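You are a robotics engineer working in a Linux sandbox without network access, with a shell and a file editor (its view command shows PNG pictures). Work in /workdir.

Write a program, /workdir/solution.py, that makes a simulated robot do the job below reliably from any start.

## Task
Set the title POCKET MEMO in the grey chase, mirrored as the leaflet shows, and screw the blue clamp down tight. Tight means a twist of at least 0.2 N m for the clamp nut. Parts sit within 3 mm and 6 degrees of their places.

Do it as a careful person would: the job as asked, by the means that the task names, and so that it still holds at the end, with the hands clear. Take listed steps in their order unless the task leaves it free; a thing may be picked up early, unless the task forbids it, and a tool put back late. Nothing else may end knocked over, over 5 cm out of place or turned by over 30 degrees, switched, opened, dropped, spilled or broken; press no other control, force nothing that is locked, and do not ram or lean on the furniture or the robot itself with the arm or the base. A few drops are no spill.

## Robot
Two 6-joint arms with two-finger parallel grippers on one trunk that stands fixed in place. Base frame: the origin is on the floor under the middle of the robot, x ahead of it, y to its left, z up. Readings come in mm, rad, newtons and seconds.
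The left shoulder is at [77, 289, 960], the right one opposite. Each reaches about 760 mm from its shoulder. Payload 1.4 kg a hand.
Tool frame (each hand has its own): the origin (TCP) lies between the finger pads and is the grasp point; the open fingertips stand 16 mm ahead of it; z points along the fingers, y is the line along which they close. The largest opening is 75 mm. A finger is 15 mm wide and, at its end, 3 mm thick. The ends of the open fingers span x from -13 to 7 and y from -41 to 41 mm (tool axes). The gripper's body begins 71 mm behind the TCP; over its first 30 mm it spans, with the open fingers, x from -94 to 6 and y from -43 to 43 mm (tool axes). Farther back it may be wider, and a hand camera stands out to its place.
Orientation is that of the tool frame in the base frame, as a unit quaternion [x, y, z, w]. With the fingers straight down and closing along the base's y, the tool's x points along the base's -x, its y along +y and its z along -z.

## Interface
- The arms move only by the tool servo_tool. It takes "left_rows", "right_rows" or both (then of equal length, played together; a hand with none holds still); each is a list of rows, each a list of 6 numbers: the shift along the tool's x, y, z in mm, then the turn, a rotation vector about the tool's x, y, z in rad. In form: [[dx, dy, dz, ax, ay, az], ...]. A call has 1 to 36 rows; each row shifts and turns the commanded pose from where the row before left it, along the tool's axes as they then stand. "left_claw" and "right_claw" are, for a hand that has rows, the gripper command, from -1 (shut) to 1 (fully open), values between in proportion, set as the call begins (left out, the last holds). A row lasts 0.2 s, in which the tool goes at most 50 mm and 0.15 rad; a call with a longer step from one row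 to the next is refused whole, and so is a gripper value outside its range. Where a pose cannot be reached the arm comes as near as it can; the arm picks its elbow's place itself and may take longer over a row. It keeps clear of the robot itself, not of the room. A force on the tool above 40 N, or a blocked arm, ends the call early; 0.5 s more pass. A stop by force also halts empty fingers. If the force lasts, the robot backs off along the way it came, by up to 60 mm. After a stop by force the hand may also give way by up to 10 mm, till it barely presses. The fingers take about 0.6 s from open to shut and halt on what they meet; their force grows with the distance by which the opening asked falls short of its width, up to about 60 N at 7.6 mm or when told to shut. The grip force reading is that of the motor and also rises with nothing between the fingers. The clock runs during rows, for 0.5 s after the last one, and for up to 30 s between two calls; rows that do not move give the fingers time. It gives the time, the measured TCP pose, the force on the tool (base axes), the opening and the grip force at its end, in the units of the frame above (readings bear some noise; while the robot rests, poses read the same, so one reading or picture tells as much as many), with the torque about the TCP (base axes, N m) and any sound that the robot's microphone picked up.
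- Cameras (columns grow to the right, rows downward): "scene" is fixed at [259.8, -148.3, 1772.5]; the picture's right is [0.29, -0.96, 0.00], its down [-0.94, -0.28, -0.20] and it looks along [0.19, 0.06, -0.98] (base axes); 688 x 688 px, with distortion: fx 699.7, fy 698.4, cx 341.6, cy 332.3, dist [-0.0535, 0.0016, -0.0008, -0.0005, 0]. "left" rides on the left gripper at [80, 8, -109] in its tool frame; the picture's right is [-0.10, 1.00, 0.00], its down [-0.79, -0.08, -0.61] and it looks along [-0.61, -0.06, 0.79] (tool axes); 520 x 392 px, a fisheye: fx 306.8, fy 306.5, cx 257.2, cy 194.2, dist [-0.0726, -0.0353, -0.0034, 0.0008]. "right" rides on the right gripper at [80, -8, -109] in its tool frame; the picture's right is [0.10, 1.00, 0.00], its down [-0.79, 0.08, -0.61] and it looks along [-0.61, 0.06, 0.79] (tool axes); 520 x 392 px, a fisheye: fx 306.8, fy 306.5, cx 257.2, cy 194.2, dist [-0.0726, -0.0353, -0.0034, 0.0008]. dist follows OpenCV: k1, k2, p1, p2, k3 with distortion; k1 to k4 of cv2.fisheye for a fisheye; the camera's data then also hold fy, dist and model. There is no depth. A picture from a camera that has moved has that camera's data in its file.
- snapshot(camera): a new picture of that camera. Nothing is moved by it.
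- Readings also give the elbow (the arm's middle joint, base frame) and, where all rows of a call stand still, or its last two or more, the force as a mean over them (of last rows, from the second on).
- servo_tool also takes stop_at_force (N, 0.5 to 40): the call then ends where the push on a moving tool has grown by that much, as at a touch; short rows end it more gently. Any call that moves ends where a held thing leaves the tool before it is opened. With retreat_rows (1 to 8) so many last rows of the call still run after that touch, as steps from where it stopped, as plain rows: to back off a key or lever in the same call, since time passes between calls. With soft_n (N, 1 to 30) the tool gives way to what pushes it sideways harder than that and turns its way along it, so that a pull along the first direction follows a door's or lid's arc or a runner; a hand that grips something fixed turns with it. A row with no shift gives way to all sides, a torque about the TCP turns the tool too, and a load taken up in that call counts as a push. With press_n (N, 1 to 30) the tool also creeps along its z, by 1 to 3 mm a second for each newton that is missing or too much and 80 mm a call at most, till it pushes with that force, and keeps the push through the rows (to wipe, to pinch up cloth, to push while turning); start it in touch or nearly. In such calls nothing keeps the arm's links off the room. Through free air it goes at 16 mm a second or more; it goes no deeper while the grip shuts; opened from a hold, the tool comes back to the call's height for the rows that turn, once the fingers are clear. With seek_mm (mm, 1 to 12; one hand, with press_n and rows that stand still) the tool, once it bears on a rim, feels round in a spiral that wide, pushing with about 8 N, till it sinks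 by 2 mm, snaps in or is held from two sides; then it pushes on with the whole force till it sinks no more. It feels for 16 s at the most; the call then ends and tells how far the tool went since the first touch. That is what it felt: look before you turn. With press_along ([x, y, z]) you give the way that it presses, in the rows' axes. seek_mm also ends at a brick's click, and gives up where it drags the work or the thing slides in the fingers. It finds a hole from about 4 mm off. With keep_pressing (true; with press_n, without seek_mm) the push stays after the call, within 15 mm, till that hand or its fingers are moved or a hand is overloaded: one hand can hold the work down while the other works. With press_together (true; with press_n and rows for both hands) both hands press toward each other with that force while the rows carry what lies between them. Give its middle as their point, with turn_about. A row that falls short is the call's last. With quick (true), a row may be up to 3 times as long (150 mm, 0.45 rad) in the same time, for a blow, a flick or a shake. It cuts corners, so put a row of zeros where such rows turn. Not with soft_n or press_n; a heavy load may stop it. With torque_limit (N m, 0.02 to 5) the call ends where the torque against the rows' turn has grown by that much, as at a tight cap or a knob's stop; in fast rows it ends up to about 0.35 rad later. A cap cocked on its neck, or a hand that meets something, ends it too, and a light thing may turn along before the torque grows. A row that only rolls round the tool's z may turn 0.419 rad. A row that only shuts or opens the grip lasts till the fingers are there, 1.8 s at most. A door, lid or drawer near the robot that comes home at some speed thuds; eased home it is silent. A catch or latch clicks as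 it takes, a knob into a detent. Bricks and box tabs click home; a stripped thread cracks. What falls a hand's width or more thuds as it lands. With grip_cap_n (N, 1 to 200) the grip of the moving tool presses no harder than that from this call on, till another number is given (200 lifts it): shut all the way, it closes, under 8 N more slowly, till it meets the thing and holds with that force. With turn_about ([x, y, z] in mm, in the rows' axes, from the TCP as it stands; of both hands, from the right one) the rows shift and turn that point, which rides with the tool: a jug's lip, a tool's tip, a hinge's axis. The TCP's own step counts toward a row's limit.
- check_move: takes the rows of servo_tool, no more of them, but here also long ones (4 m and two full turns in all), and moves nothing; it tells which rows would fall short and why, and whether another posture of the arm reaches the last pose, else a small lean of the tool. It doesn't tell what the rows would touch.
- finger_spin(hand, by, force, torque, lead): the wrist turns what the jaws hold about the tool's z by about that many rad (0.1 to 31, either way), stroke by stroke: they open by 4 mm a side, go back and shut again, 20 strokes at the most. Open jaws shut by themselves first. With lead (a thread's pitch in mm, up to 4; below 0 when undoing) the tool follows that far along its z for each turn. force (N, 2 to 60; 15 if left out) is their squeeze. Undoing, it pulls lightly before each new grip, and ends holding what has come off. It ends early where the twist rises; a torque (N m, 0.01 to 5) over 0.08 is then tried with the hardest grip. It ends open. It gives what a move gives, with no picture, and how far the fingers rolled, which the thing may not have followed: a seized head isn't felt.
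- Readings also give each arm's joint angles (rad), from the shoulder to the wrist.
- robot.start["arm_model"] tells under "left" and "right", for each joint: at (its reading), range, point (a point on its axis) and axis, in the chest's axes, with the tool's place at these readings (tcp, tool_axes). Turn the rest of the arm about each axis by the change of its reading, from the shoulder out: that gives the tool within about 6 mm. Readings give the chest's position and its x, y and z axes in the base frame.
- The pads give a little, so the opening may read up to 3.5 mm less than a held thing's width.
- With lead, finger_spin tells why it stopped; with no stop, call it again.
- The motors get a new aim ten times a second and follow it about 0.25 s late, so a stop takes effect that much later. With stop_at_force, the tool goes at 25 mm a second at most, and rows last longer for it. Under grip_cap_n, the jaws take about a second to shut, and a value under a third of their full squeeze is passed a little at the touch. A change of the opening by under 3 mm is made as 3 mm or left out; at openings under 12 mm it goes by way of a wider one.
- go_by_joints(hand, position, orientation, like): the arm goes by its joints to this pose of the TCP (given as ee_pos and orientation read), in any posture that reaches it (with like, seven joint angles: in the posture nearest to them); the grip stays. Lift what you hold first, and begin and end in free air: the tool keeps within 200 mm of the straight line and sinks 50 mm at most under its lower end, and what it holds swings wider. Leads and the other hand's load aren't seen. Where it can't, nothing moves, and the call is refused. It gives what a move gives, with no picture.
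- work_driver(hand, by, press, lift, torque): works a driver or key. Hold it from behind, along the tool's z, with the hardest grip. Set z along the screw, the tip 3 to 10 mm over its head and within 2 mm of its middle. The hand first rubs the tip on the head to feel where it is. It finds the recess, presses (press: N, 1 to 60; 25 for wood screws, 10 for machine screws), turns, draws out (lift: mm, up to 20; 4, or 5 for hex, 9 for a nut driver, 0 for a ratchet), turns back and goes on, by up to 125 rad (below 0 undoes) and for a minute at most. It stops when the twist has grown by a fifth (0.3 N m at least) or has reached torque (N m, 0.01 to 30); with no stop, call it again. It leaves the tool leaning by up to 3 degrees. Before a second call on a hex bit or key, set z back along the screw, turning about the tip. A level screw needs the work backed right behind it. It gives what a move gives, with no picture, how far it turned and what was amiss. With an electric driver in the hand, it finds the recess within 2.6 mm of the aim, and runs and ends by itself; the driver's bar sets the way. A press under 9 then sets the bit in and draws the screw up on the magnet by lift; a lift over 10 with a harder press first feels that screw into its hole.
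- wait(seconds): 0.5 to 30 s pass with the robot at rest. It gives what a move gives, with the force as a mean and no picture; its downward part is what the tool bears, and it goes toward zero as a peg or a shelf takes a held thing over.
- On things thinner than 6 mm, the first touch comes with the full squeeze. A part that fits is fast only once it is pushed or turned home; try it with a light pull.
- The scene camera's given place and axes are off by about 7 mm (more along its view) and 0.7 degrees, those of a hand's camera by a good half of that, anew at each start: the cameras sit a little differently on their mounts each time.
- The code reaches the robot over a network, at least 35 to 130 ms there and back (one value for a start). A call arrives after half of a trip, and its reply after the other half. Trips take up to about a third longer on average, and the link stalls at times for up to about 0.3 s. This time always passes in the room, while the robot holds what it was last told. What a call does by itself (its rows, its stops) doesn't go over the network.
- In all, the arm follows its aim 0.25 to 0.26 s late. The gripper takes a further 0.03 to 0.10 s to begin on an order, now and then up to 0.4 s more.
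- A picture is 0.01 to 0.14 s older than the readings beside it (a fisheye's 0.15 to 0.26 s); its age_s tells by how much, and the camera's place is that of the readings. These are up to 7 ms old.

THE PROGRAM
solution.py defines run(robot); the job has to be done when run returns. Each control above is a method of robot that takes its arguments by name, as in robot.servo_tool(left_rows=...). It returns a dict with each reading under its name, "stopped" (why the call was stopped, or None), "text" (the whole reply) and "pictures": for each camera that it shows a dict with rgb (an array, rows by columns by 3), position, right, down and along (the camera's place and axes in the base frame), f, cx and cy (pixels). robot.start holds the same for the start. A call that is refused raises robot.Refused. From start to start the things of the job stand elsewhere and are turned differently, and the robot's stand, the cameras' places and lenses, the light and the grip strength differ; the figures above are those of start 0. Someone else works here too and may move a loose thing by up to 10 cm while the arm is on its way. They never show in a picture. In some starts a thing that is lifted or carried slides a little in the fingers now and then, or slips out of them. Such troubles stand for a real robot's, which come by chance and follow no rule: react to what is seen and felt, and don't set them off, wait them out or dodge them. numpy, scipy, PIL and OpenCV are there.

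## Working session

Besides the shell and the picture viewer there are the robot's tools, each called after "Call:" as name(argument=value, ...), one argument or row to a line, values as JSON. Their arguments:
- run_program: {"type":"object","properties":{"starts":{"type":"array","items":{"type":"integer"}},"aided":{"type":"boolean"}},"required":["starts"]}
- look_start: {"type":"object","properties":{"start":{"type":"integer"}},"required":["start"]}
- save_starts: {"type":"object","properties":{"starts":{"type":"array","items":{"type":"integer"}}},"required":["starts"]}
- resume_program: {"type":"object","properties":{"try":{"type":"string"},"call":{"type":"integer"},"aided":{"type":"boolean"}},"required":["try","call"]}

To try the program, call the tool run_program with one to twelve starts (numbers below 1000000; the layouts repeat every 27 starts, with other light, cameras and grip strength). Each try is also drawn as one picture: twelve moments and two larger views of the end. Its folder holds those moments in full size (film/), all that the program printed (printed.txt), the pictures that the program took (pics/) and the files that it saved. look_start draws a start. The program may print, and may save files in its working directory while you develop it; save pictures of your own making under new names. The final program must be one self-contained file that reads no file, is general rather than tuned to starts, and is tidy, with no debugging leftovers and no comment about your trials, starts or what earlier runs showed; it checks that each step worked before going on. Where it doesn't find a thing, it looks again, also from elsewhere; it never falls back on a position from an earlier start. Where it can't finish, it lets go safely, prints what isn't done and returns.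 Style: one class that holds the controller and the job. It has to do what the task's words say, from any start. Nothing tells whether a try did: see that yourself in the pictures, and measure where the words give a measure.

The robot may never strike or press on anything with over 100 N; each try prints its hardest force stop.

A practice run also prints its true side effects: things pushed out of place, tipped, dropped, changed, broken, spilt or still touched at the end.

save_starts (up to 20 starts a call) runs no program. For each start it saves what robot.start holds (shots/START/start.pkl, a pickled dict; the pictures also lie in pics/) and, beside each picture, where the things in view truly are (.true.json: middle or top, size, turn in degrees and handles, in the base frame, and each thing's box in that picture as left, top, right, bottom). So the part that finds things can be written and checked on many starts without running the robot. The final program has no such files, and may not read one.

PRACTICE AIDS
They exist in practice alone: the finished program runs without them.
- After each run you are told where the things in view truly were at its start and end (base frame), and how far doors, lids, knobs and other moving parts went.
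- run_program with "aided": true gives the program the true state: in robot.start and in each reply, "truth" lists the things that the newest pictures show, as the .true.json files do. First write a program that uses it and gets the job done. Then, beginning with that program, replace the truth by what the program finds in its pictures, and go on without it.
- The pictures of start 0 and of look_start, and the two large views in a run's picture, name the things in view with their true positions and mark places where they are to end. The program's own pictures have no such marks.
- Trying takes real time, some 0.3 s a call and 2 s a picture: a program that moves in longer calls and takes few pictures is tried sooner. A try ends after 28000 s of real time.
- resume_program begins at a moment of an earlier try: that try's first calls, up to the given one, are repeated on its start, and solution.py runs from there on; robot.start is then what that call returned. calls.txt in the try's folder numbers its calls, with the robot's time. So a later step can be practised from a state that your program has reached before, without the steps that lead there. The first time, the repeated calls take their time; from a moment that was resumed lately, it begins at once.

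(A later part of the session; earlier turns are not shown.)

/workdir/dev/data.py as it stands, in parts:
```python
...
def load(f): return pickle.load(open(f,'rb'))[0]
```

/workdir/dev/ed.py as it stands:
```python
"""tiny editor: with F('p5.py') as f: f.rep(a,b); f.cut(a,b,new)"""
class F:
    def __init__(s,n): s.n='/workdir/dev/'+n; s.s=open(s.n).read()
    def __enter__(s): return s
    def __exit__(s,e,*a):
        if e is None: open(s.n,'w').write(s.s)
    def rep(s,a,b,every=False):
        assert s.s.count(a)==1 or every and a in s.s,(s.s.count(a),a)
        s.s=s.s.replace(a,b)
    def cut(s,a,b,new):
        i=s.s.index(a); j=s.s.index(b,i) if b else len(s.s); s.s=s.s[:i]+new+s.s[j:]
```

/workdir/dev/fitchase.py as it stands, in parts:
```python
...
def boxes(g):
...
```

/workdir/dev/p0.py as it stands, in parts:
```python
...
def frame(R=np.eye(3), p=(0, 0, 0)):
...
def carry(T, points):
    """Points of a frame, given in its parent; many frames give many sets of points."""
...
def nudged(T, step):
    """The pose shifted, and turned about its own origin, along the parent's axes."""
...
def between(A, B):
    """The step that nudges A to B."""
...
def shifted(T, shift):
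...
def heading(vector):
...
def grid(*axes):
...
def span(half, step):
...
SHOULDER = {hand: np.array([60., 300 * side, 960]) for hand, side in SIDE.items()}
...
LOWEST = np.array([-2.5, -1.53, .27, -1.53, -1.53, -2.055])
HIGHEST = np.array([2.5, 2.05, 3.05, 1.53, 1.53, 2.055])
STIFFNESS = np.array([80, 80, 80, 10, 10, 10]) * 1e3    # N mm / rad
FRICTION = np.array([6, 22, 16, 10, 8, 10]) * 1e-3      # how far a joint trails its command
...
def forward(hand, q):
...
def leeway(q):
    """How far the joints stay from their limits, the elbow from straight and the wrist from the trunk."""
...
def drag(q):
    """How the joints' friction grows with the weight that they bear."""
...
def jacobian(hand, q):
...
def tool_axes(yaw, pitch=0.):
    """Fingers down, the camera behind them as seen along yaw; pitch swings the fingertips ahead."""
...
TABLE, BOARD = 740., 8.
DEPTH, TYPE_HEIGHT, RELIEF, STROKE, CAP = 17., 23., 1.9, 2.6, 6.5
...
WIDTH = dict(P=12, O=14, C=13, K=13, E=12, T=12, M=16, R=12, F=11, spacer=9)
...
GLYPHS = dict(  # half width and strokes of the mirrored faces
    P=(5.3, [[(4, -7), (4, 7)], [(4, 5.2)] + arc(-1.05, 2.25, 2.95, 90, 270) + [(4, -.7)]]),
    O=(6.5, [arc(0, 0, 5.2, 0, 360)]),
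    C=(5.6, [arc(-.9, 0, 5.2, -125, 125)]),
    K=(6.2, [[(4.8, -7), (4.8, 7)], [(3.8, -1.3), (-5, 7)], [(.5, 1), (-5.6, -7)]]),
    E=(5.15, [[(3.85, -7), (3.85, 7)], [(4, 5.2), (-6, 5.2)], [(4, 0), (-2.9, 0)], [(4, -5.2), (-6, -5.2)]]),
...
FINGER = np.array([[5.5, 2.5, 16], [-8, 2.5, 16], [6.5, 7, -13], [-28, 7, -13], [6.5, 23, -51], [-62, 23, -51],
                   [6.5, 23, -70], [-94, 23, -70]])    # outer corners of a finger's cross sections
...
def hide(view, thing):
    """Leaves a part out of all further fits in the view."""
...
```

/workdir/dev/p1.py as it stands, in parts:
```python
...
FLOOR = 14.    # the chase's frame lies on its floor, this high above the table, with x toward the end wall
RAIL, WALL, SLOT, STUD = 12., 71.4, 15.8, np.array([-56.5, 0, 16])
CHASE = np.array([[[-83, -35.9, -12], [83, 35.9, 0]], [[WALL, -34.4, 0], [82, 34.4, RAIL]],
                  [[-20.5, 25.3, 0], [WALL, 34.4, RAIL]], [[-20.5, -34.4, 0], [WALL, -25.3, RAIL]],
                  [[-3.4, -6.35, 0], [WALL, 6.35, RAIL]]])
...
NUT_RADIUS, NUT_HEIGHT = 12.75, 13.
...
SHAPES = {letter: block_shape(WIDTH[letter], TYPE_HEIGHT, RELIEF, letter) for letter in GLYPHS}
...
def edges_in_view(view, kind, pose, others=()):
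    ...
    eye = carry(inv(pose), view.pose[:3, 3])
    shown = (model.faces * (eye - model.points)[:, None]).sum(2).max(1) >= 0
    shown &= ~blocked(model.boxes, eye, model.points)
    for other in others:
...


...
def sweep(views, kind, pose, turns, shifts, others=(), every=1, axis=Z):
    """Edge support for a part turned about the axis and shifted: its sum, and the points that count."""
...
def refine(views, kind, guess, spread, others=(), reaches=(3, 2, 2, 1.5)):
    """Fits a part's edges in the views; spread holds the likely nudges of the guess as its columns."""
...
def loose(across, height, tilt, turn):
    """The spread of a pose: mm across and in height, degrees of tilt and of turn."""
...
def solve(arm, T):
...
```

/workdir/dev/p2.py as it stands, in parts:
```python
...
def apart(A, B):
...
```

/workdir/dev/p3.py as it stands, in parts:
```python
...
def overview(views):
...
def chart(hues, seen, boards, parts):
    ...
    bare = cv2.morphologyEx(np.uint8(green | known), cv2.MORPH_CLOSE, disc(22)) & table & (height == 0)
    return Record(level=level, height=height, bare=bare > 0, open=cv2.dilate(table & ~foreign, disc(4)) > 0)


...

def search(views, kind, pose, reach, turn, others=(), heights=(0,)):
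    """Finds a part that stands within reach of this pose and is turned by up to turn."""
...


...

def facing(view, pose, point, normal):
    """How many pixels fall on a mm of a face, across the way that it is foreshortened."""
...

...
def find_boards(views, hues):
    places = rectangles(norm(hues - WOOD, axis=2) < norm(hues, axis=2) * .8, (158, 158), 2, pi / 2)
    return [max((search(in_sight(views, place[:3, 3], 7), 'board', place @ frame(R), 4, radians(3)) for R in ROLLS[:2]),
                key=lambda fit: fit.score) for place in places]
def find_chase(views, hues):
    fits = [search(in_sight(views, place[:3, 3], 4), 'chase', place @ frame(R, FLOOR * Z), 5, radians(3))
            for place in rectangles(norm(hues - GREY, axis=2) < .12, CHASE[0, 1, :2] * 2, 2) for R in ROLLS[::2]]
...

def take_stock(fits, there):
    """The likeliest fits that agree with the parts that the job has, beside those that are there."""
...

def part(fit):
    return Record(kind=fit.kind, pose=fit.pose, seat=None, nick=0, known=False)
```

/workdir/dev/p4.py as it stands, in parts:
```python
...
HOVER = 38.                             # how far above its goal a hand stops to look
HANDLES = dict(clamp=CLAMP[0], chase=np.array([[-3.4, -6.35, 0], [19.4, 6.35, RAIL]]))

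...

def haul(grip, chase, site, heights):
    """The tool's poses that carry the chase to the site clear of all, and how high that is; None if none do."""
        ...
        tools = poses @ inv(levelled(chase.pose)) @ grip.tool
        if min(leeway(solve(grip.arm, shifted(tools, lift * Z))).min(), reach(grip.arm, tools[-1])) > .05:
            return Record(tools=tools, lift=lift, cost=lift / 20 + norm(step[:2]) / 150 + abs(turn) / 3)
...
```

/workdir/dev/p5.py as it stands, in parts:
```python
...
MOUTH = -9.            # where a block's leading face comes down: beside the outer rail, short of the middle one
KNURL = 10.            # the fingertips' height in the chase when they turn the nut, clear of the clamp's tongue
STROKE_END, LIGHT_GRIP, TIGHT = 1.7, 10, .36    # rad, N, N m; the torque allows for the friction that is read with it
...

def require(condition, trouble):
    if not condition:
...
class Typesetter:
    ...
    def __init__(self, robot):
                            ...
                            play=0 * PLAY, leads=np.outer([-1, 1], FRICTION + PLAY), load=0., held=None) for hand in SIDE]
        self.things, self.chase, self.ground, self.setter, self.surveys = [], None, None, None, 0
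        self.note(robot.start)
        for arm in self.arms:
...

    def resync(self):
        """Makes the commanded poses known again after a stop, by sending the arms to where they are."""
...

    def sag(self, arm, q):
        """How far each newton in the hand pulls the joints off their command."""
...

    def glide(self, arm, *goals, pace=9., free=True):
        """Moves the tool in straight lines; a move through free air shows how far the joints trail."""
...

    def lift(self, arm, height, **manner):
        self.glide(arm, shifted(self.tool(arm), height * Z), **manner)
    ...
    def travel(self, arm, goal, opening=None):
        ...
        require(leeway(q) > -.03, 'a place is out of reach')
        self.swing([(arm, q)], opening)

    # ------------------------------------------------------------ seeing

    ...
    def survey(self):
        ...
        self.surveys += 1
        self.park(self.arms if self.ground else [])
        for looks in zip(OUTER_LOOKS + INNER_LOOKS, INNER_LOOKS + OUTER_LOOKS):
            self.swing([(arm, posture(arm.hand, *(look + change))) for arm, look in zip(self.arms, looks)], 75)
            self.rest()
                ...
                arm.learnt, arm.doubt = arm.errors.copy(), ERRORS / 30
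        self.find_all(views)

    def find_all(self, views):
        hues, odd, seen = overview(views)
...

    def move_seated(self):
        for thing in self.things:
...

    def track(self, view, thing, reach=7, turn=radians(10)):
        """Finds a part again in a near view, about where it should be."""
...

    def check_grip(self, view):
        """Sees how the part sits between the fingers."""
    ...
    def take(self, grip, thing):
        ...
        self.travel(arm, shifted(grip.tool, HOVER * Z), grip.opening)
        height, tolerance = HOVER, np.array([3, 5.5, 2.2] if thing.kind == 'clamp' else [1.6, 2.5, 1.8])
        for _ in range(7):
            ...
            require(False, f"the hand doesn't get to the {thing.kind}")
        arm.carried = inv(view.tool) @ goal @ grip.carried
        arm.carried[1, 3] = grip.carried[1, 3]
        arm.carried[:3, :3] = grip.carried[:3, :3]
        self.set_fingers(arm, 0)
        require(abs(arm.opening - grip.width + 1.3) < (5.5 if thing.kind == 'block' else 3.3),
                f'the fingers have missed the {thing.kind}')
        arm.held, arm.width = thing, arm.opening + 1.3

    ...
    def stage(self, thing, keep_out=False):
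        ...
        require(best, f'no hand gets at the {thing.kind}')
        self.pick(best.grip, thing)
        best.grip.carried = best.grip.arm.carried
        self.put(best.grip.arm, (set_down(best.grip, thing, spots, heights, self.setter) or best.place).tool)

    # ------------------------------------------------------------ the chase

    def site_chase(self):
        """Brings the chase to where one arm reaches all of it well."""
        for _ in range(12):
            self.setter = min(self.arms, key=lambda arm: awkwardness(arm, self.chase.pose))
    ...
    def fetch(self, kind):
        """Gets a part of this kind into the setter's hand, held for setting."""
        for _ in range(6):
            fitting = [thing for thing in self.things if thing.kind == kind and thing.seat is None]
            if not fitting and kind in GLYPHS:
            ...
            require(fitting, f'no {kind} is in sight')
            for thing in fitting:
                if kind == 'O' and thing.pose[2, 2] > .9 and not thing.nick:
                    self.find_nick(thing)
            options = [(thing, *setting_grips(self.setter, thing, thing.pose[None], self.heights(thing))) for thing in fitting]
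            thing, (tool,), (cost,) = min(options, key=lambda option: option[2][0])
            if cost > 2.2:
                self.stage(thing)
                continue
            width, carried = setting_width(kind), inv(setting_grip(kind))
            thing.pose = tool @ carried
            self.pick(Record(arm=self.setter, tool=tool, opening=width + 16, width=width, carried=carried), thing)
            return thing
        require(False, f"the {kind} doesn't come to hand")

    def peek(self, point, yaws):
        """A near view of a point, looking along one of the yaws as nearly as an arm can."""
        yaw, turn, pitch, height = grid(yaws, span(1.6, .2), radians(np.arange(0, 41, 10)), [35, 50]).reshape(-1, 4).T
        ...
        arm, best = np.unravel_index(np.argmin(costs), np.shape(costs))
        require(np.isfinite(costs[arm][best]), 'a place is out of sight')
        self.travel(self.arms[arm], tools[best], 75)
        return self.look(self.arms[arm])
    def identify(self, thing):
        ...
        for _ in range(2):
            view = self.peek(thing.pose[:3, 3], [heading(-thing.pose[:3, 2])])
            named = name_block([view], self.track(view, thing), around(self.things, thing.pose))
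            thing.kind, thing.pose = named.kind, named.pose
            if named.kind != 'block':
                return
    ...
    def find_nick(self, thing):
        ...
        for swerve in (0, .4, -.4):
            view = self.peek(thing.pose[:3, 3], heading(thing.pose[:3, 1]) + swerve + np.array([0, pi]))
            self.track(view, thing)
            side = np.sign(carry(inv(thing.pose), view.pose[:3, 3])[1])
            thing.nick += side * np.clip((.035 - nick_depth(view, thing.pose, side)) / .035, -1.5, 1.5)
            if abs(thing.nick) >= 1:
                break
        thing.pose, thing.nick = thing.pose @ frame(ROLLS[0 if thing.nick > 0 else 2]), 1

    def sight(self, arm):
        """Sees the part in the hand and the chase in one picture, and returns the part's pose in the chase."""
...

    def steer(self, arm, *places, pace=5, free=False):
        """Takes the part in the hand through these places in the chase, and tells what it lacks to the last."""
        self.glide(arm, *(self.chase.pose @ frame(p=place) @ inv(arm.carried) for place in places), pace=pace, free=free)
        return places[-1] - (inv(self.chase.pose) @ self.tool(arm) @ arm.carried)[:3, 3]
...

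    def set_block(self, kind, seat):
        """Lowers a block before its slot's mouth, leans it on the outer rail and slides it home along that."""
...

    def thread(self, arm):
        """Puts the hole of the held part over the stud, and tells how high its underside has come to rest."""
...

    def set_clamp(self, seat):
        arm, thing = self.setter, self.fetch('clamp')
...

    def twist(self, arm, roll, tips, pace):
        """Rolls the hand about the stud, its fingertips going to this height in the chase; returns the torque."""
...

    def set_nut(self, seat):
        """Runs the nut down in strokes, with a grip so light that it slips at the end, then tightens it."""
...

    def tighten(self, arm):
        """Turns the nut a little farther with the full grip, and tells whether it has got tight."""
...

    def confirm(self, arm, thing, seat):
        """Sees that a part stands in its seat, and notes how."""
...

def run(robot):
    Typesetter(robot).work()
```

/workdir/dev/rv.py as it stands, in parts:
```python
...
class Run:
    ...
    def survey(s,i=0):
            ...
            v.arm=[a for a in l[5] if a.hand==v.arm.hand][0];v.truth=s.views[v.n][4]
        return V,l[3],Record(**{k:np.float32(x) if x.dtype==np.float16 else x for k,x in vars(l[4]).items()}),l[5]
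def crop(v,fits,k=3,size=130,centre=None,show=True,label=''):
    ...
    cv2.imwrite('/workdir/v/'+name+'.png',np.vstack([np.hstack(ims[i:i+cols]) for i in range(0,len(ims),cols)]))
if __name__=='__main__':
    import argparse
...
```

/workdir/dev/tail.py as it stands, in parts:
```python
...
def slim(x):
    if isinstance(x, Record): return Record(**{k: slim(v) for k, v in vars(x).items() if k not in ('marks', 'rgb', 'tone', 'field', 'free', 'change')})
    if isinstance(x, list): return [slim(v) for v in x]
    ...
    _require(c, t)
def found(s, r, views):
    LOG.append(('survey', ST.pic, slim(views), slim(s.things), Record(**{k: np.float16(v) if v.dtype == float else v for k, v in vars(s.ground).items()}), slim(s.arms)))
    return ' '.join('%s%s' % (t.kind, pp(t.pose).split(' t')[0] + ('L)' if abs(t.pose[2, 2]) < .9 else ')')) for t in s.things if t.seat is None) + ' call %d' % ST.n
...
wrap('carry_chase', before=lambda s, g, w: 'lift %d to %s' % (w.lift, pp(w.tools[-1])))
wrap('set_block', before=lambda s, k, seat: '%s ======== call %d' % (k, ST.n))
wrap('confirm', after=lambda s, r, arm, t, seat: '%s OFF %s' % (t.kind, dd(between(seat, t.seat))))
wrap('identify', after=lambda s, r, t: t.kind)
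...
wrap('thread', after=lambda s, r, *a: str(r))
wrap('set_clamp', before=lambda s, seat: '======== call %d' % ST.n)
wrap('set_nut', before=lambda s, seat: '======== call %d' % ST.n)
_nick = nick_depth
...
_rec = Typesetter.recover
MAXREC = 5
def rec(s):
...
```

View /workdir/v/r.png

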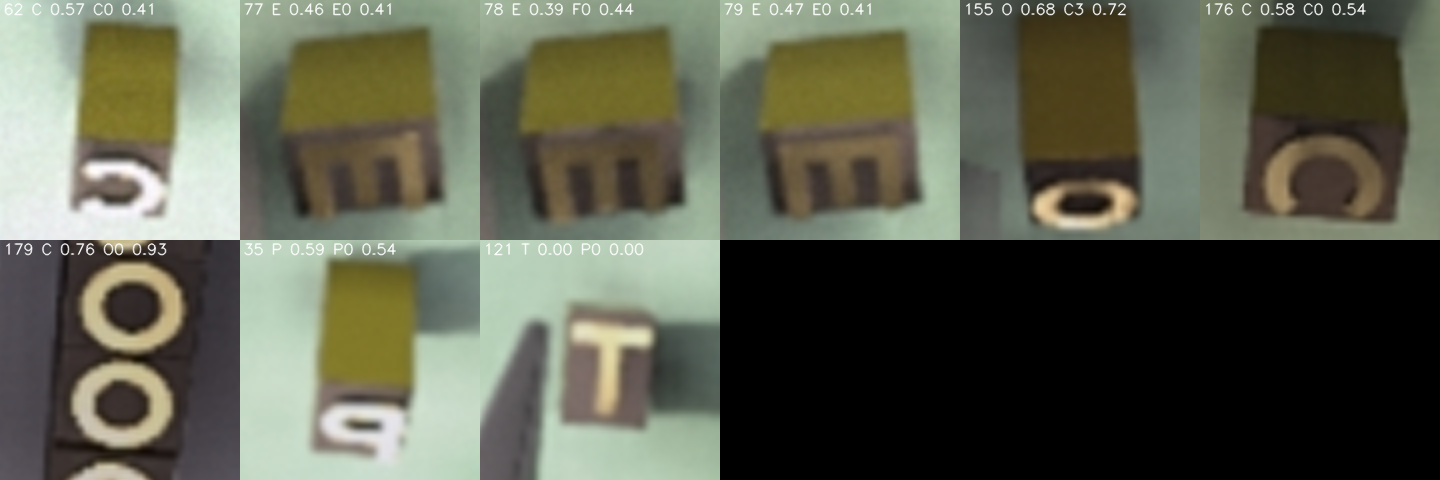

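```bash
cd /workdir/dev; cat > a.py <<'E'
from ed import F
with F('p1.py') as f:
    f.rep("12., 71.4, 15.8","12., 71.1, 15.8")
    f.rep("""    shown = (model.faces * (eye - model.points)[:, None]).sum(2).max(1) >= 0
""","""    rays = eye - model.points
    shown = (model.faces * rays[:, None]).sum(2).max(1) >= .25 * norm(rays, axis=1) * model.bright.any(1) * model.faces.any((1, 2))
""")
with F('p3.py') as f:
    f.cut("def search(","def facing(",'''def level_shifts(reach, heights=(0,)):
    return grid(span(reach, 1.2), span(reach, 1.2), heights).reshape(-1, 3)


def sidelong_shifts(view, point, reach):
    """Shifts that move a resting part all about a point of one picture, each the likeliest that does so."""
    ray = point - view.pose[:3, 3]
    shifts = grid(span(reach, .9), span(reach, .9)).reshape(-1, 2) @ np.linalg.svd(ray[None])[2][1:]
    shifts -= np.outer(shifts @ (ray * (1, 1, 6)) / (ray ** 2 @ (1, 1, 6)), ray)
    return shifts[abs(shifts[:, 2]) < 4.5]


def search(views, kind, pose, shifts, turn, others=()):
    """Finds a part that lies off this pose by one of the shifts and is turned by up to turn."""
    model = SHAPES[kind]
    turns = span(turn, min(radians(10), 2.4 / norm(model.high[:2])))
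    support, count = sweep(views, kind, pose, turns, shifts, others, 1 + len(model.points) // 200)
    turn, shift = np.unravel_index((support / np.sqrt(count + 20)).argmax(), support.shape)
    fit = refine(views, kind, nudged(pose, np.r_[shifts[shift], 0, 0, turns[turn]]), loose(2, 1, .7, 4), others)
    if kind != 'chase':
        return fit
    steps = span(shifts.max() + 2, .4)    # the long rails say nothing of the place along them; the ends do
    shifts = np.outer(steps + (inv(fit.pose) @ pose)[0, 3], fit.pose[:3, 0])
    merit = (sweep(views, 'ends', fit.pose, [0], shifts, others)[0] + 2) * np.exp(-(steps / steps[0]) ** 2 / 2)
    return refine(views, kind, shifted(fit.pose, shifts[merit.argmax()]), loose(1, 1, .7, 1), others)


def over(chase, points, boxes=CHASE):
    """Whether the points lie over these boxes of the chase."""
    local = carry(inv(chase.pose), points)[..., None, :2]
    return ((local > boxes[:, 0, :2]) & (local < boxes[:, 1, :2])).all(-1).any(-1)


def levels_near(ground, place):
    """The heights above the table at which something may rest about here."""
    near = grid(place[0] + span(10, 10), place[1] + span(10, 10), [TABLE])
    return np.unique(np.where(over(ground.chase, near), FLOOR + RAIL * over(ground.chase, near, CHASE[1:]), lookup(ground.level, near)))


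def search_ground(views, kind, R, place, ground, reach, turn, others=()):
    """Finds a part that rests in this attitude on the table, a board or the chase."""
    levels = levels_near(ground, place)
    pose = frame(R, [*place[:2], TABLE + abs(R[2]) @ SHAPES[kind].high])
    return search(in_sight(views, pose[:3, 3] + Z * levels[0], 5), kind, pose, level_shifts(reach, levels), turn, others)


''')
    f.rep("place @ frame(R), 4, radians(3))","place @ frame(R), level_shifts(4), radians(3))")
    f.rep("frame(R, FLOOR * Z), 5, radians(3))","frame(R, FLOOR * Z), level_shifts(5), radians(3))")
    f.rep("return Record(level=level, height","return Record(chase=parts[0], level=level, height")
    f.cut("def take_stock(","def part(",'''def find_strays(views, kind, ground, known):
    """Fits of a block, a spacer or the nut all over the chase."""
    found = []
    for place in carry(ground.chase.pose, grid(span(70, 20), span(20, 20), [0]).reshape(-1, 3)):
        for R in RESTS[:1 if kind == 'nut' else 3]:
            fit = search_ground(views, kind if kind in ('nut', 'spacer') else 'block', R, place, ground, 11, pi / 2 * (kind != 'nut'), known)
            if fit.score > .3:
                found.append(name_block(views, fit, known) if fit.kind == 'block' else fit)
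    return found


def take_stock(fits, there, phantoms):
    """The likeliest fits that agree with the parts that the job has, beside those that are there."""
    def doubt(fit):
        vain = sum(kind == fit.kind and apart(pose, fit.pose) < 8 for kind, pose in phantoms)
        return max(abs(fit.pose[1, 3]) - 450, 0) / 250 + .15 * vain - fit.score

    things = list(there)
    for fit in sorted(fits, key=doubt):
        kinds = [thing.kind for thing in things] + [fit.kind]
        type_count = sum(kind in GLYPHS or kind == 'block' for kind in kinds)
        if (fit.score > (.4 if fit.kind == 'nut' else .52) and kinds.count(fit.kind) <= STOCK.get(fit.kind, 12) and type_count <= 12
                and all(apart(fit.pose, thing.pose) > 11 for thing in things if thing.kind not in HANDLES)):
            things.append(part(fit))
    return things


''')
    f.rep("seat=None, nick=0, known=False)","seat=None, nick=getattr(fit, 'nick', 0), known=False)")
with F('p4.py') as f:
    f.rep("        if min(leeway(solve(grip.arm, shifted(tools, lift * Z))).min(), reach(grip.arm, tools[-1])) > .05:",
          "        path = solve(grip.arm, shifted(tools, lift * Z))\n        if min(leeway(path).min(), reach(grip.arm, tools[-1])) > .05 and max(softness(grip.arm, q) for q in path[::6]) < SOFTEST:")
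    f.rep("def haul(",'''def softness(arm, q):
    """How many mm a newton of load pulls the tool off its command."""
    slopes = jacobian(arm.hand, q)
    return norm(slopes[:3] @ (slopes[2] / STIFFNESS))


def haul(''')
    f.rep("HANDLES =","SOFTEST = 5.8                           # mm / N; in a softer posture the chase's weight blocks the arm\nHANDLES =")
with F('p5.py') as f:
    f.rep("self.things, self.chase, self.ground, self.setter, self.surveys = [], None, None, None, 0\n",
          "self.things, self.phantoms, self.todo, self.surveys = [], [], list(seats()), 0\n        self.chase = self.ground = self.setter = self.last_held = None\n")
    f.cut("    def resync(","    def sag(",'''    def anchor(self, arm):
        """Gives the arm its command outright, as the sum of many rows drifts."""
        pose = forward(arm.hand, arm.command)
        self.call('go_by_joints', hand=arm.hand, position=pose[:3, 3].tolist(),
                  orientation=Rotation.from_matrix(pose[:3, :3]).as_quat().tolist())

    def resync(self):
        """Makes the commanded poses known again after a stop, by sending the arms to where they are."""
        for arm in sorted(self.arms, key=lambda arm: arm.load):
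            arm.load *= arm.opening > 3
            arm.command = np.clip(arm.q + self.sag(arm, arm.q) * arm.load, LOWEST, HIGHEST)
            self.anchor(arm)

''')
    f.cut("    def glide(","    def lift(",'''    def glide(self, arm, *goals, pace=9., early=1, free=True):
        """Moves the tool in straight lines, or with all but the height made good early."""
        before, poses = arm.q, []
        for start, goal in zip((self.tool(arm),) + goals, goals):
            step = between(start, goal)
            shares = eased(int(max(norm(step[:3]) / pace, norm(step[3:]) / .07)) + 2)[:, None]
            poses += list(nudged(start, (1 - (1 - shares) ** [early, early, 1, early, early, early]) * step))
        path = solve(arm, np.array(poses))
        require(leeway(path[-1]) > min(leeway(before), 0) - .03, 'a place is out of reach')
        self.play([(arm, self.commands(arm, np.vstack([path, path[-1]])))])
        if free and arm.load < 1:
            self.learn_leads(arm, arm.q - before, path[-1] - path[len(path) // 2])

    def learn_leads(self, arm, moved, late):
        """Notes how far the joints that have slid through free air trail their commands."""
        trail = (arm.command - arm.q + arm.play - self.sag(arm, arm.q) * arm.load) / drag(arm.q) * np.sign(moved)
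        for joint in np.flatnonzero((abs(moved) > FRICTION) & (moved * late > 0)):
            cell = int(moved[joint] > 0), joint
            lead = np.clip(trail[joint], -.5 * FRICTION[joint], 2.5 * FRICTION[joint]) * np.sign(moved[joint])
            arm.leads[cell] += .4 * (lead - arm.leads[cell])

    def press(self, arm, point, force):
        """Pushes for a moment at a point of what the arm holds, without turning it."""
        wrench = np.r_[force, np.cross(point - self.tool(arm)[:3, 3], force)]
        give = wrench @ jacobian(arm.hand, arm.q) / STIFFNESS
        self.play([(arm, arm.command + np.outer([.25, .5, .75, 1, 1, 1, .5, 0], give))])

''')
    f.rep("        self.swing([(arm, q)], opening)\n","        self.swing([(arm, q)], opening)\n        self.anchor(arm)\n")
    f.rep("""        self.park(self.arms if self.ground else [])
""","""        self.park(self.arms if self.ground else [])
        near = self.inspect() if self.last_held and self.setter else []
""")
    f.rep("        self.find_all(views)\n","        self.find_all(views, near)\n")
    f.cut("    def find_all(","    def move_seated(",'''    def inspect(self):
        """Near views of the chase, in which a part that has got lost there would show."""
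        views = []
        for along, roll in ((-35, 0), (-15, .8), (-15, -.8)):
            tool = levelled(self.chase.pose) @ frame(tool_axes(pi + roll), (along, 0, 70))
            if leeway(solve(self.setter, tool)) > .03:
                self.travel(self.setter, tool, 75)
                views.append(self.look(self.setter))
        self.park(self.arms)
        return views

    def find_all(self, views, near):
        hues, odd, seen = overview(views)
        boards, chase = find_boards(views, hues), find_chase(views, hues)
        seated = [thing for thing in self.things if thing.seat is not None]
        known = [thing for thing in self.things if thing.known and thing.seat is None and thing.kind not in HANDLES]
        if self.chase:
            again = search(in_sight(views, self.chase.pose[:3, 3], 4), 'chase', self.chase.pose, level_shifts(8), radians(4), seated)
            chase = chase if chase and chase.score > again.score + .1 else again
        require(chase and chase.score > (.18 if seated else .3), 'the chase is not in sight')
        self.chase = part(chase)
        self.things = [self.chase] + seated
        self.move_seated()
        self.ground = chart(hues, seen, boards, self.things)
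        if not any(thing.kind == 'clamp' for thing in seated):
            clamp = find_clamp(views, hues, self.ground)
            self.things += [part(clamp)] if clamp and clamp.score > .35 else []
            self.ground = chart(hues, seen, boards, self.things)
        fits = find_pieces(views, odd, self.ground, self.things)
        for thing in known:
            fit = search(in_sight(views, thing.pose[:3, 3], 5), thing.kind, thing.pose, level_shifts(4), 0, self.things)
            fits.append(Record(kind=fit.kind, pose=fit.pose, nick=thing.nick, score=2 * fit.score))
        if near and self.last_held.kind not in HANDLES:
            for view in near:
                fit = search([view], 'chase', self.chase.pose, sidelong_shifts(view, self.chase.pose[:3, 3], 6), radians(2), seated)
                view.pose = self.chase.pose @ inv(fit.pose) @ view.pose
                for thing in self.things[1:]:
                    hide(view, thing)
            fits += find_strays(near, self.last_held.kind, self.ground, self.things)
        self.things = take_stock(fits, self.things, self.phantoms)

''')
    f.cut("    def track(","    def check_grip(",'''    def track(self, view, thing, reach=7, turn=radians(10), least=.36):
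        """Finds a part again in a near view, about where it should be."""
        guess, others = thing.pose, around([other for other in self.things if other is not thing], thing.pose)
        if abs(guess[2, :3]).max() > .985 and thing.seat is None:
            settled = rested(thing.kind, levelled(guess), TABLE + (0 if thing is self.chase else levels_near(self.ground, guess[:3, 3])))
            guess = settled if abs(settled[2, 3] - guess[2, 3]) < 5 else guess
        fit = search([view], thing.kind, guess, sidelong_shifts(view, guess[:3, 3], reach), turn * (thing.kind != 'nut'), others)
        found = fit.score > (.22 if thing is self.chase else least) and fit.count > min(.25 * len(SHAPES[thing.kind].points), 100)
        if thing.kind in GLYPHS and facing(view, fit.pose, Z * TYPE_HEIGHT / 2, Z) > 1.1:
            scores = read_face([view], fit.pose)[0]
            own = scores[list(GLYPHS).index(thing.kind), 0]
            if scores.max() > max(own + .1, .7):
                named = name_block([view], fit, others)
                thing.kind, thing.pose, thing.known = named.kind, named.pose, True
                require(False, f'a block turns out to be {thing.kind}')
            found |= own > .7
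        thing.known = found
        self.phantoms += [] if found else [(thing.kind, thing.pose)]
        require(found, f'the {thing.kind} is not where it was')
        thing.pose = fit.pose
        if thing is self.chase:
            self.move_seated()
        return fit

''')
    f.cut("        height, tolerance = HOVER, np","        arm.carried = inv(view.tool) @ goal",'''        down, tolerance = False, np.array([3, 4.5, 2.2] if thing.kind == 'clamp' else [2, 3, 2.2])
        for attempt in range(7):
            view = self.look(arm)
            self.track(view, thing, 5 if attempt else 10)
            change = between(planned, thing.pose) * (1, 1, 1, 0, 0, 1)
            goal = nudged(planned, change) @ inv(planned) @ grip.tool
            miss = between(view.tool, goal)
            if down and (abs(miss[:3] @ goal[:3, :3]) < tolerance).all() and abs(miss[5]) < .06:
                break
            if down:
                tolerance += .5
                self.lift(arm, 28 + miss[2])
            down = down or attempt > 1 or (norm(miss[:2]) < 6 and abs(miss[5]) < .15)
            self.glide(arm, goal if down else shifted(goal, HOVER * Z), early=3)
        else:
            require(False, f"the hand doesn't get to the {thing.kind}")
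''')
    f.rep("        self.set_fingers(arm, 0)\n        require(abs(arm.opening - grip.width","        self.last_held, thing.known = thing, False\n        self.set_fingers(arm, 0)\n        require(abs(arm.opening - grip.width")
    f.rep("arm.held, arm.width = thing, arm.opening + 1.3","arm.held, arm.grip, arm.width = thing, grip, arm.opening + 1.3")
    f.rep("""        self.pick(best.grip, thing)
        best.grip.carried = best.grip.arm.carried
        self.put(best.grip.arm, (set_down(best.grip, thing, spots, heights, self.setter) or best.place).tool)
""","""        self.pick(best.grip, thing)
        self.put_aside(best.grip.arm, keep_out, best.place)

    def put_aside(self, arm, keep_out=False, planned=None):
        heights, arm.grip.carried = self.heights(arm.held), arm.carried
        place = set_down(arm.grip, arm.held, self.spots(arm.held, heights, keep_out), heights, self.setter) or planned
        require(place, f'there is no room for the {arm.held.kind}')
        self.put(arm, place.tool)
""")
    f.cut("            for thing in fitting:\n                if kind == 'O'","        require(False, f\"the {kind} doesn't come to hand",'''            options = [(thing, *setting_grips(self.setter, thing, thing.pose[None], self.heights(thing))) for thing in fitting]
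            thing, (tool,), (cost,) = min(options, key=lambda option: self.bother(option[0], option[2][0]))
            if kind == 'O' and thing.pose[2, 2] > .9 and not thing.nick and self.find_nick(thing):
                continue
            if cost > 2.2:
                self.stage(thing)
                continue
            width, carried = setting_width(kind), inv(setting_grip(kind))
            thing.pose = tool @ carried
            self.pick(Record(arm=self.setter, tool=tool, opening=width + 16, width=width, carried=carried, pitch=0), thing)
            return thing
''')
    f.rep("        for _ in range(6):\n            fitting","        for _ in range(9):\n            fitting")
    f.rep("    def peek(",'''    def bother(self, thing, cost):
        """How much work a part is likely to make; one that lies on the chase has to go anyway."""
        far = min(norm(thing.pose[:2, 3] - place[:2]) for place in SHOULDER.values())
        return min(cost, 3) + 2 * (abs(thing.pose[2, 2]) < .7) + far / 400 - 9 * over(self.chase, thing.pose[:3, 3])

    def peek(''')
    f.rep('''"""A near view of a point, looking along one of the yaws as nearly as an arm can."""''','''"""A near view of a point, looking along one of the yaws as nearly as an arm can; None if none gets there."""''')
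    f.rep("        require(np.isfinite(costs[arm][best]), 'a place is out of sight')\n","        if not np.isfinite(costs[arm][best]):\n            return None\n")
    f.rep("[heading(-thing.pose[:3, 2])])\n","[heading(-thing.pose[:3, 2])])\n            if not view:\n                break\n")
    f.rep("swerve + np.array([0, pi]))\n","swerve + np.array([0, pi]))\n            if not view:\n                return False\n")
    f.rep("thing.nick > 0 else 2]), 1\n","thing.nick > 0 else 2]), 1\n        return True\n")
    f.rep("def steer(self, arm, *places, pace=5, free=False):","def steer(self, arm, *places, pace=5, early=1, free=False):")
    f.rep("for place in places), pace=pace, free=free)","for place in places), pace=pace, early=early, free=free)")
    f.cut("    def set_block(","    def thread(",'''    def slide_in(self, arm, home):
        """Lowers a block before its slot's mouth, leans it on the outer rail and slides it home along that."""
        kind, outward = arm.held.kind, np.sign(home[1]) * Y
        mouth = np.array([MOUTH - WIDTH[kind] / 2, home[1], home[2] + 4])
        self.hover(arm, mouth - 4 * outward, 6)
        for lean in (3.5, 5, 2.5):
            require(self.steer(arm, mouth - 4 * outward, pace=7, early=3)[2] > -6, f'the {kind} stands on something')
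            lack = self.steer(arm, mouth + lean * outward, mouth + lean * outward + 18 * X, pace=4)[0]
            if lack < 7 or self.sight(arm)[0, 3] > mouth[0] + 8:
                break
            self.steer(arm, mouth - 4 * outward + 25 * Z)
            self.sight(arm)
        else:
            require(False, f"the {kind} doesn't go into its slot")
        self.steer(arm, home + 3 * X + 2 * Z)
        self.press(arm, carry(self.chase.pose, home), 5 * self.chase.pose[:3, 0])
        self.steer(arm, home + X)

''')
    f.cut("    def set_clamp(","    def twist(",'''    def fill(self, kind, seat):
        """Sets a part in its seat, unless one has come to stand there, and sees that it stays."""
        arm = self.setter
        for thing in self.things[1:]:
            if thing.seat is None and over(self.chase, thing.pose[:3, 3]):
                if thing.kind == kind and sits(thing, self.chase.pose @ seat):
                    thing.seat = inv(self.chase.pose) @ thing.pose
                    return
                if thing.kind != kind:
                    self.stage(thing)
        thing = self.fetch(kind)
        if kind in HOLES:
            self.thread(arm)
            self.steer(arm, seat[:3, 3] + (4 if kind == 'nut' else -2) * Z, pace=3)
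        else:
            self.slide_in(arm, seat[:3, 3])
        self.release(arm, 8)
        self.confirm(thing, shifted(seat, THREAD * Z * (kind == 'nut')))

''')
    f.cut("    def set_nut(","    def tighten(",'''    def screw_down(self, seat):
        """Runs the nut down in strokes, with a grip so light that it slips at the end, then tightens it."""
        arm, nut = self.setter, next(thing for thing in self.things if thing.kind == 'nut')
        self.travel(arm, shifted(self.on_stud(STROKE_END, KNURL), HOVER * Z), 40)
        self.track(self.look(arm), self.chase, 6, radians(3))
        self.glide(arm, self.on_stud(STROKE_END, KNURL), early=3)
        for stroke in range(24):
            self.anchor(arm)
            self.track(self.look(arm), self.chase, 4, radians(3))
            self.set_fingers(arm, 0, LIGHT_GRIP)
            require(abs(arm.opening - 2 * NUT_RADIUS) < 3, 'the fingers have missed the nut')
            self.twist(arm, -STROKE_END + .5 * (stroke > 7), KNURL - 1.5, .11)
            tight = stroke > 7 and self.tighten(arm)
            self.set_fingers(arm, 40)
            if tight:
                self.lift(arm, HOVER)
                return self.confirm(nut, seat)
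            self.twist(arm, STROKE_END, KNURL, .13)
        require(False, "the nut doesn't get tight")

''')
    f.cut("    def twist(","    def screw_down(",'''    def on_stud(self, rolls, tips):
        """Tool poses about the stud, with the fingertips at these heights in the chase."""
        stud = carry(self.chase.pose, STUD * (1, 1, 0))
        R = tool_axes(heading(stud - SHOULDER[self.setter.hand]) + rolls)
        return frame(R, stud + 1.5 * R[..., 0] + np.multiply.outer(tips + FINGER[0, 2], Z))

    def twist(self, arm, roll, tips, pace):
        """Rolls the hand about the stud and returns the torque that it meets."""
        start = between(self.on_stud(0, 0), self.tool(arm))[[5, 2]]
        shares = np.r_[ramped(abs(roll - start[0]) / pace), 1]
        path = solve(arm, self.on_stud(*(start + np.outer(shares, (roll, tips) - start)).T))
        return self.play([(arm, self.commands(arm, path))], torque_limit=.6)[arm.hand + '_torque'][2]

''')
    f.cut("    def confirm(","def run(",'''    def confirm(self, thing, seat):
        """Sees that a part stands in its seat, and notes how."""
        view = self.look(self.setter)
        self.track(view, self.chase, 5, radians(2))
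        thing.seat, thing.pose = seat, self.chase.pose @ seat
        try:
            self.track(view, thing, 4, radians(5), .25)
            require(sits(thing, self.chase.pose @ seat), f'the {thing.kind} is not in its seat')
        except RuntimeError:
            thing.seat = None
            raise
        thing.seat = inv(self.chase.pose) @ thing.pose

    # ------------------------------------------------------------ the job

    def recover(self):
        """Puts down what the hands still hold and draws them up."""
        self.resync()
        for arm in self.arms:
            if arm.held and arm.opening < arm.width - 5:
                arm.held, arm.load = None, 0
            if arm.held is self.chase is not None:
                self.glide(arm, shifted(self.tool(arm), (TABLE + FLOOR - (self.tool(arm) @ arm.carried)[2, 3]) * Z), pace=5)
                self.release(arm)
            if self.tool(arm)[2, 3] < TABLE + 70:
                if not arm.held:
                    self.set_fingers(arm, arm.opening + 8)
                self.lift(arm, HOVER, free=False)
            if arm.held:
                self.put_aside(arm)

    def work(self):
        for _ in range(30):
            try:
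                self.recover()
                self.survey()
                if not any(thing.seat is not None for thing in self.things):
                    self.site_chase()
                while self.todo:
                    self.fill(*self.todo[0])
                    kind, seat = self.todo.pop(0)
                self.screw_down(list(seats())[-1][1])
                break
            except RuntimeError as trouble:
                print('Trying again:', trouble)
        self.park(self.arms)


''')
    f.rep("def require(",'''def sits(thing, seat):
    """Whether a part is in this seat; the nut may still be high on its thread."""
    misses = between(seat, thing.pose @ twins(thing))
    height = THREAD + 2 if thing.kind == 'nut' else 2.5
    return ((norm(misses[:, :2], axis=1) < 3) & (abs(misses[:, 2]) < height) & (norm(misses[:, 3:], axis=1) < .15)).any()


def require(''')
    f.rep("KNURL = 10.","THREAD = 6.            # how far the nut has to run down\nKNURL = 10.")
with F('tail.py') as f:
    f.rep("def found(s, r, views):\n    LOG.append(('survey', ST.pic, slim(views), slim(s.things), Record(**{k: np.float16(v) if v.dtype == float else v for k, v in vars(s.ground).items()}), slim(s.arms)))",
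          "def found(s, r, views, near):\n    LOG.append(('survey', ST.pic, slim(views), slim(s.things), Record(**{k: slim(v) if k == 'chase' else np.float16(v) if v.dtype == float else v for k, v in vars(s.ground).items()}), slim(s.arms)))")
    f.rep("wrap('set_block', before","wrap('fill', before")
    f.rep("lambda s, r, arm, t, seat: '%s OFF","lambda s, r, t, seat: '%s OFF")
    f.rep("wrap('set_clamp', before=lambda s, seat: '======== call %d' % ST.n)\nwrap('set_nut'","wrap('screw_down'")
    f.rep("('marks', 'rgb',","('marks', 'grip', 'rgb',")
    f.rep("MAXREC = 5","MAXREC = 7")
with F('rv.py') as f: f.rep("np.float32(x) if x.dtype==np.float16 else x","np.float32(x) if getattr(x,'dtype',0)==np.float16 else x")
E
python3 a.py; ./build.sh; cat > tplan.py <<'E'
"""plans the whole job on surveyed layouts, with perfect execution"""
from rv import *
import time
class Dry(Typesetter):
    def __init__(s,things,ground,arms):
        s.things,s.ground,s.arms,s.chase,s.surveys,s.todo,s.out=things,ground,arms,things[0],1,list(seats()),[]
        ground.chase=s.chase
        for a in arms: a.held=None
    def pick(s,g,t): a=g.arm;a.held,a.carried,a.grip,a.width=t,g.carried,g,g.width;s.out.append('%s%s%s'%(t.kind[:2],g.arm.hand[0],'%.0f'%g.cost if hasattr(g,'cost') else '!'))
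    def put(s,a,tool): a.held.pose=rested(a.held.kind,levelled(tool@a.carried),[TABLE]);a.held=None
    def carry_chase(s,g,w):
        s.chase.pose=w.tools[-1]@g.carried;s.out.append('CHASE%s(soft %.1f lift %d)'%(g.arm.hand[0],softness(g.arm,solve(g.arm,w.tools[0])),w.lift))
    def find_nick(s,t): t.nick=1;return True
    def identify(s,t): t.kind=next(k for k in 'POCKETM' if sum(x.kind==k for x in s.things)<STOCK[k]);s.out.append('id')
    def go(s):
        s.site_chase()
        for kind,seat in s.todo:
            t=s.fetch(kind);t.seat=seat;t.pose=s.chase.pose@seat;s.setter.held=None
def layouts():
    out={}
    for f in sorted(glob.glob('/workdir/runs/0*/log.pkl')):
        n=int(f.split('start')[1].split('/')[0])%27
        if int(f[14:17])>=16:
            L=pickle.load(open(f,'rb'));S=[l for l in L if l[0]=='survey']
            if S: out[n]=S[0][3],Record(**{k:np.float32(x) if getattr(x,'dtype',0)==np.float16 else x for k,x in vars(S[0][4]).items()}),S[0][5]
    for f in sorted(glob.glob('/workdir/runs/0*/ov.pkl')):
        n=int(f.split('start')[1].split('/')[0])%27
        if n not in out:
            V,T,tr,_=pickle.load(open(f,'rb'));s=Dry.__new__(Dry);s.things,s.chase,s.phantoms=[],None,[];s.find_all(V,[])
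            out[n]=s.things,s.ground,[Record(hand=a.hand,errors=a.errors) for a in {v.arm.hand:v.arm for v in V}.values()]
    pickle.dump(out,open('plans.pkl','wb'))
if __name__=='__main__':
    if 'new' in sys.argv: layouts()
    for n,l in sorted(pickle.load(open('plans.pkl','rb')).items()):
        if any(a.isdigit() for a in sys.argv) and str(n) not in sys.argv: continue
        d=Dry(*l);t=time.time()
        try: d.go()
        except RuntimeError as e: d.out.append('FAIL '+str(e))
        print(n,len(d.things),'%.0fs'%(time.time()-t),' '.join(d.out),flush=True)
E
timeout 570 python3 tplan.py new
```

```text
1979 ../solution.py
0 17 18s CHASEr(soft 5.4 lift 43) Pr! Or! id Cr3 Cr! Kr1 Kr! Er1 Er! Tr2 Tr! spr! Mr2 Mr! El2 Er! Ml2 Mr! Or! spr4 spr! clr3 clr! nur2 nur!
1 17 9s CHASEl(soft 5.5 lift 42) FAIL no hand gets at the P
3 15 15s CHASEr(soft 4.0 lift 39) id Pl2 Pl! id Or4 Ol! Cl2 Cl! Kl2 Kl! Er2 El! Tr2 Tl! spl! Ml2 Ml! Er3 El! id FAIL no M is in sight
5 17 14s CHASEl(soft 3.3 lift 43) Pl3 Pl! Ol! Cr2 Cl! Kl2 Kl! El2 El! Tl! spr2 spl! Ml2 Ml! El2 El! Mr2 Ml! Ol1 Ol! spr4 spl! cll! nul!
7 17 19s FAIL the chase can't be brought within reach
10 17 14s CHASEr(soft 3.2 lift 20) Pr3 Pr! Or2 Or! Cr2 Cr! Kr2 Kr! Er! Tl4 Tr! spr! Mr! Er! Ml2 Mr! id Or4 Or1 Or! spr2 spr! clr2 clr! nur!
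11 17 9s CHASEr(soft 4.5 lift 39) FAIL no hand gets at the P
12 15 14s CHASEl(soft 5.2 lift 43) Pl! Ol! Cl! Kl2 Kl! El! Tl2 Tl! spl! Ml! El1 El! Ml2 Ml! id Ol5 Ol! spl! cll2 cll! FAIL no nut is in sight
15 17 19s CHASEr(soft 4.6 lift 42) Pr1 Pr! Or2 Or! Cr2 Cr! Kl2 Kr! Er1 Er! id Tl4 Tr4 Tr! spr! Mr! Er2 Er! Ml1 Mr! Ol2 Or! spr2 spr! clr2 clr! nur!
16 17 5s CHASEr(soft 4.1 lift 32) FAIL no hand gets at the P
17 17 14s CHASEl(soft 3.7 lift 20) Pr2 Pr! Or! Cr2 Cr! Kl2 Kr! Er! Tr! spr! Mr2 Mr! Er! Ml2 Mr! id Or9 Or! spr2 spr! cll2 clr! nur!
19 17 2s Pl2 Pl! FAIL no hand gets at the O
22 17 16s CHASEl(soft 3.6 lift 42) Pr11 Pr! Or2 Or! Cr! Kl1 Kr! Er1 Er! Tl1 Tr! spr! Mr! Er2 Er! Mr2 Mr! Ol2 Or! spl2 spr! cll2 clr! nur!
23 16 1s Pr1 Pl! FAIL no hand gets at the O
24 17 14s CHASEr(soft 3.1 lift 20) Pl2 Pl! Ol1 Ol! Cl2 Cl! Kl! El1 El! Tl2 Tl! spl! Mr2 Ml! Er2 El! id Ml3 Ml4 Ml! Ol1 Ol! spr1 spl! cll2 cll! nul!
25 17 18s CHASEl(soft 3.4 lift 32) Pr2 Pl! Ol2 Ol! Cl2 Cl! Kl2 Kl! El2 El! id id Tl4 Tl! spl! Ml! El3 El! Ml2 Ml! Ol2 Ol! spl2 spl! clr3 cll! nul!
26 17 24s CHASEl(soft 3.9 lift 20) Pl2 Pl! Ol2 Ol! Cr2 Cl! Kl1 Kl! El! id Tl2 Tl3 Tl! spl! Ml2 Ml! El2 El! Mr1 Ml! Ol2 Ol! spr2 spl! clr2 cll! nul2 nul!
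```

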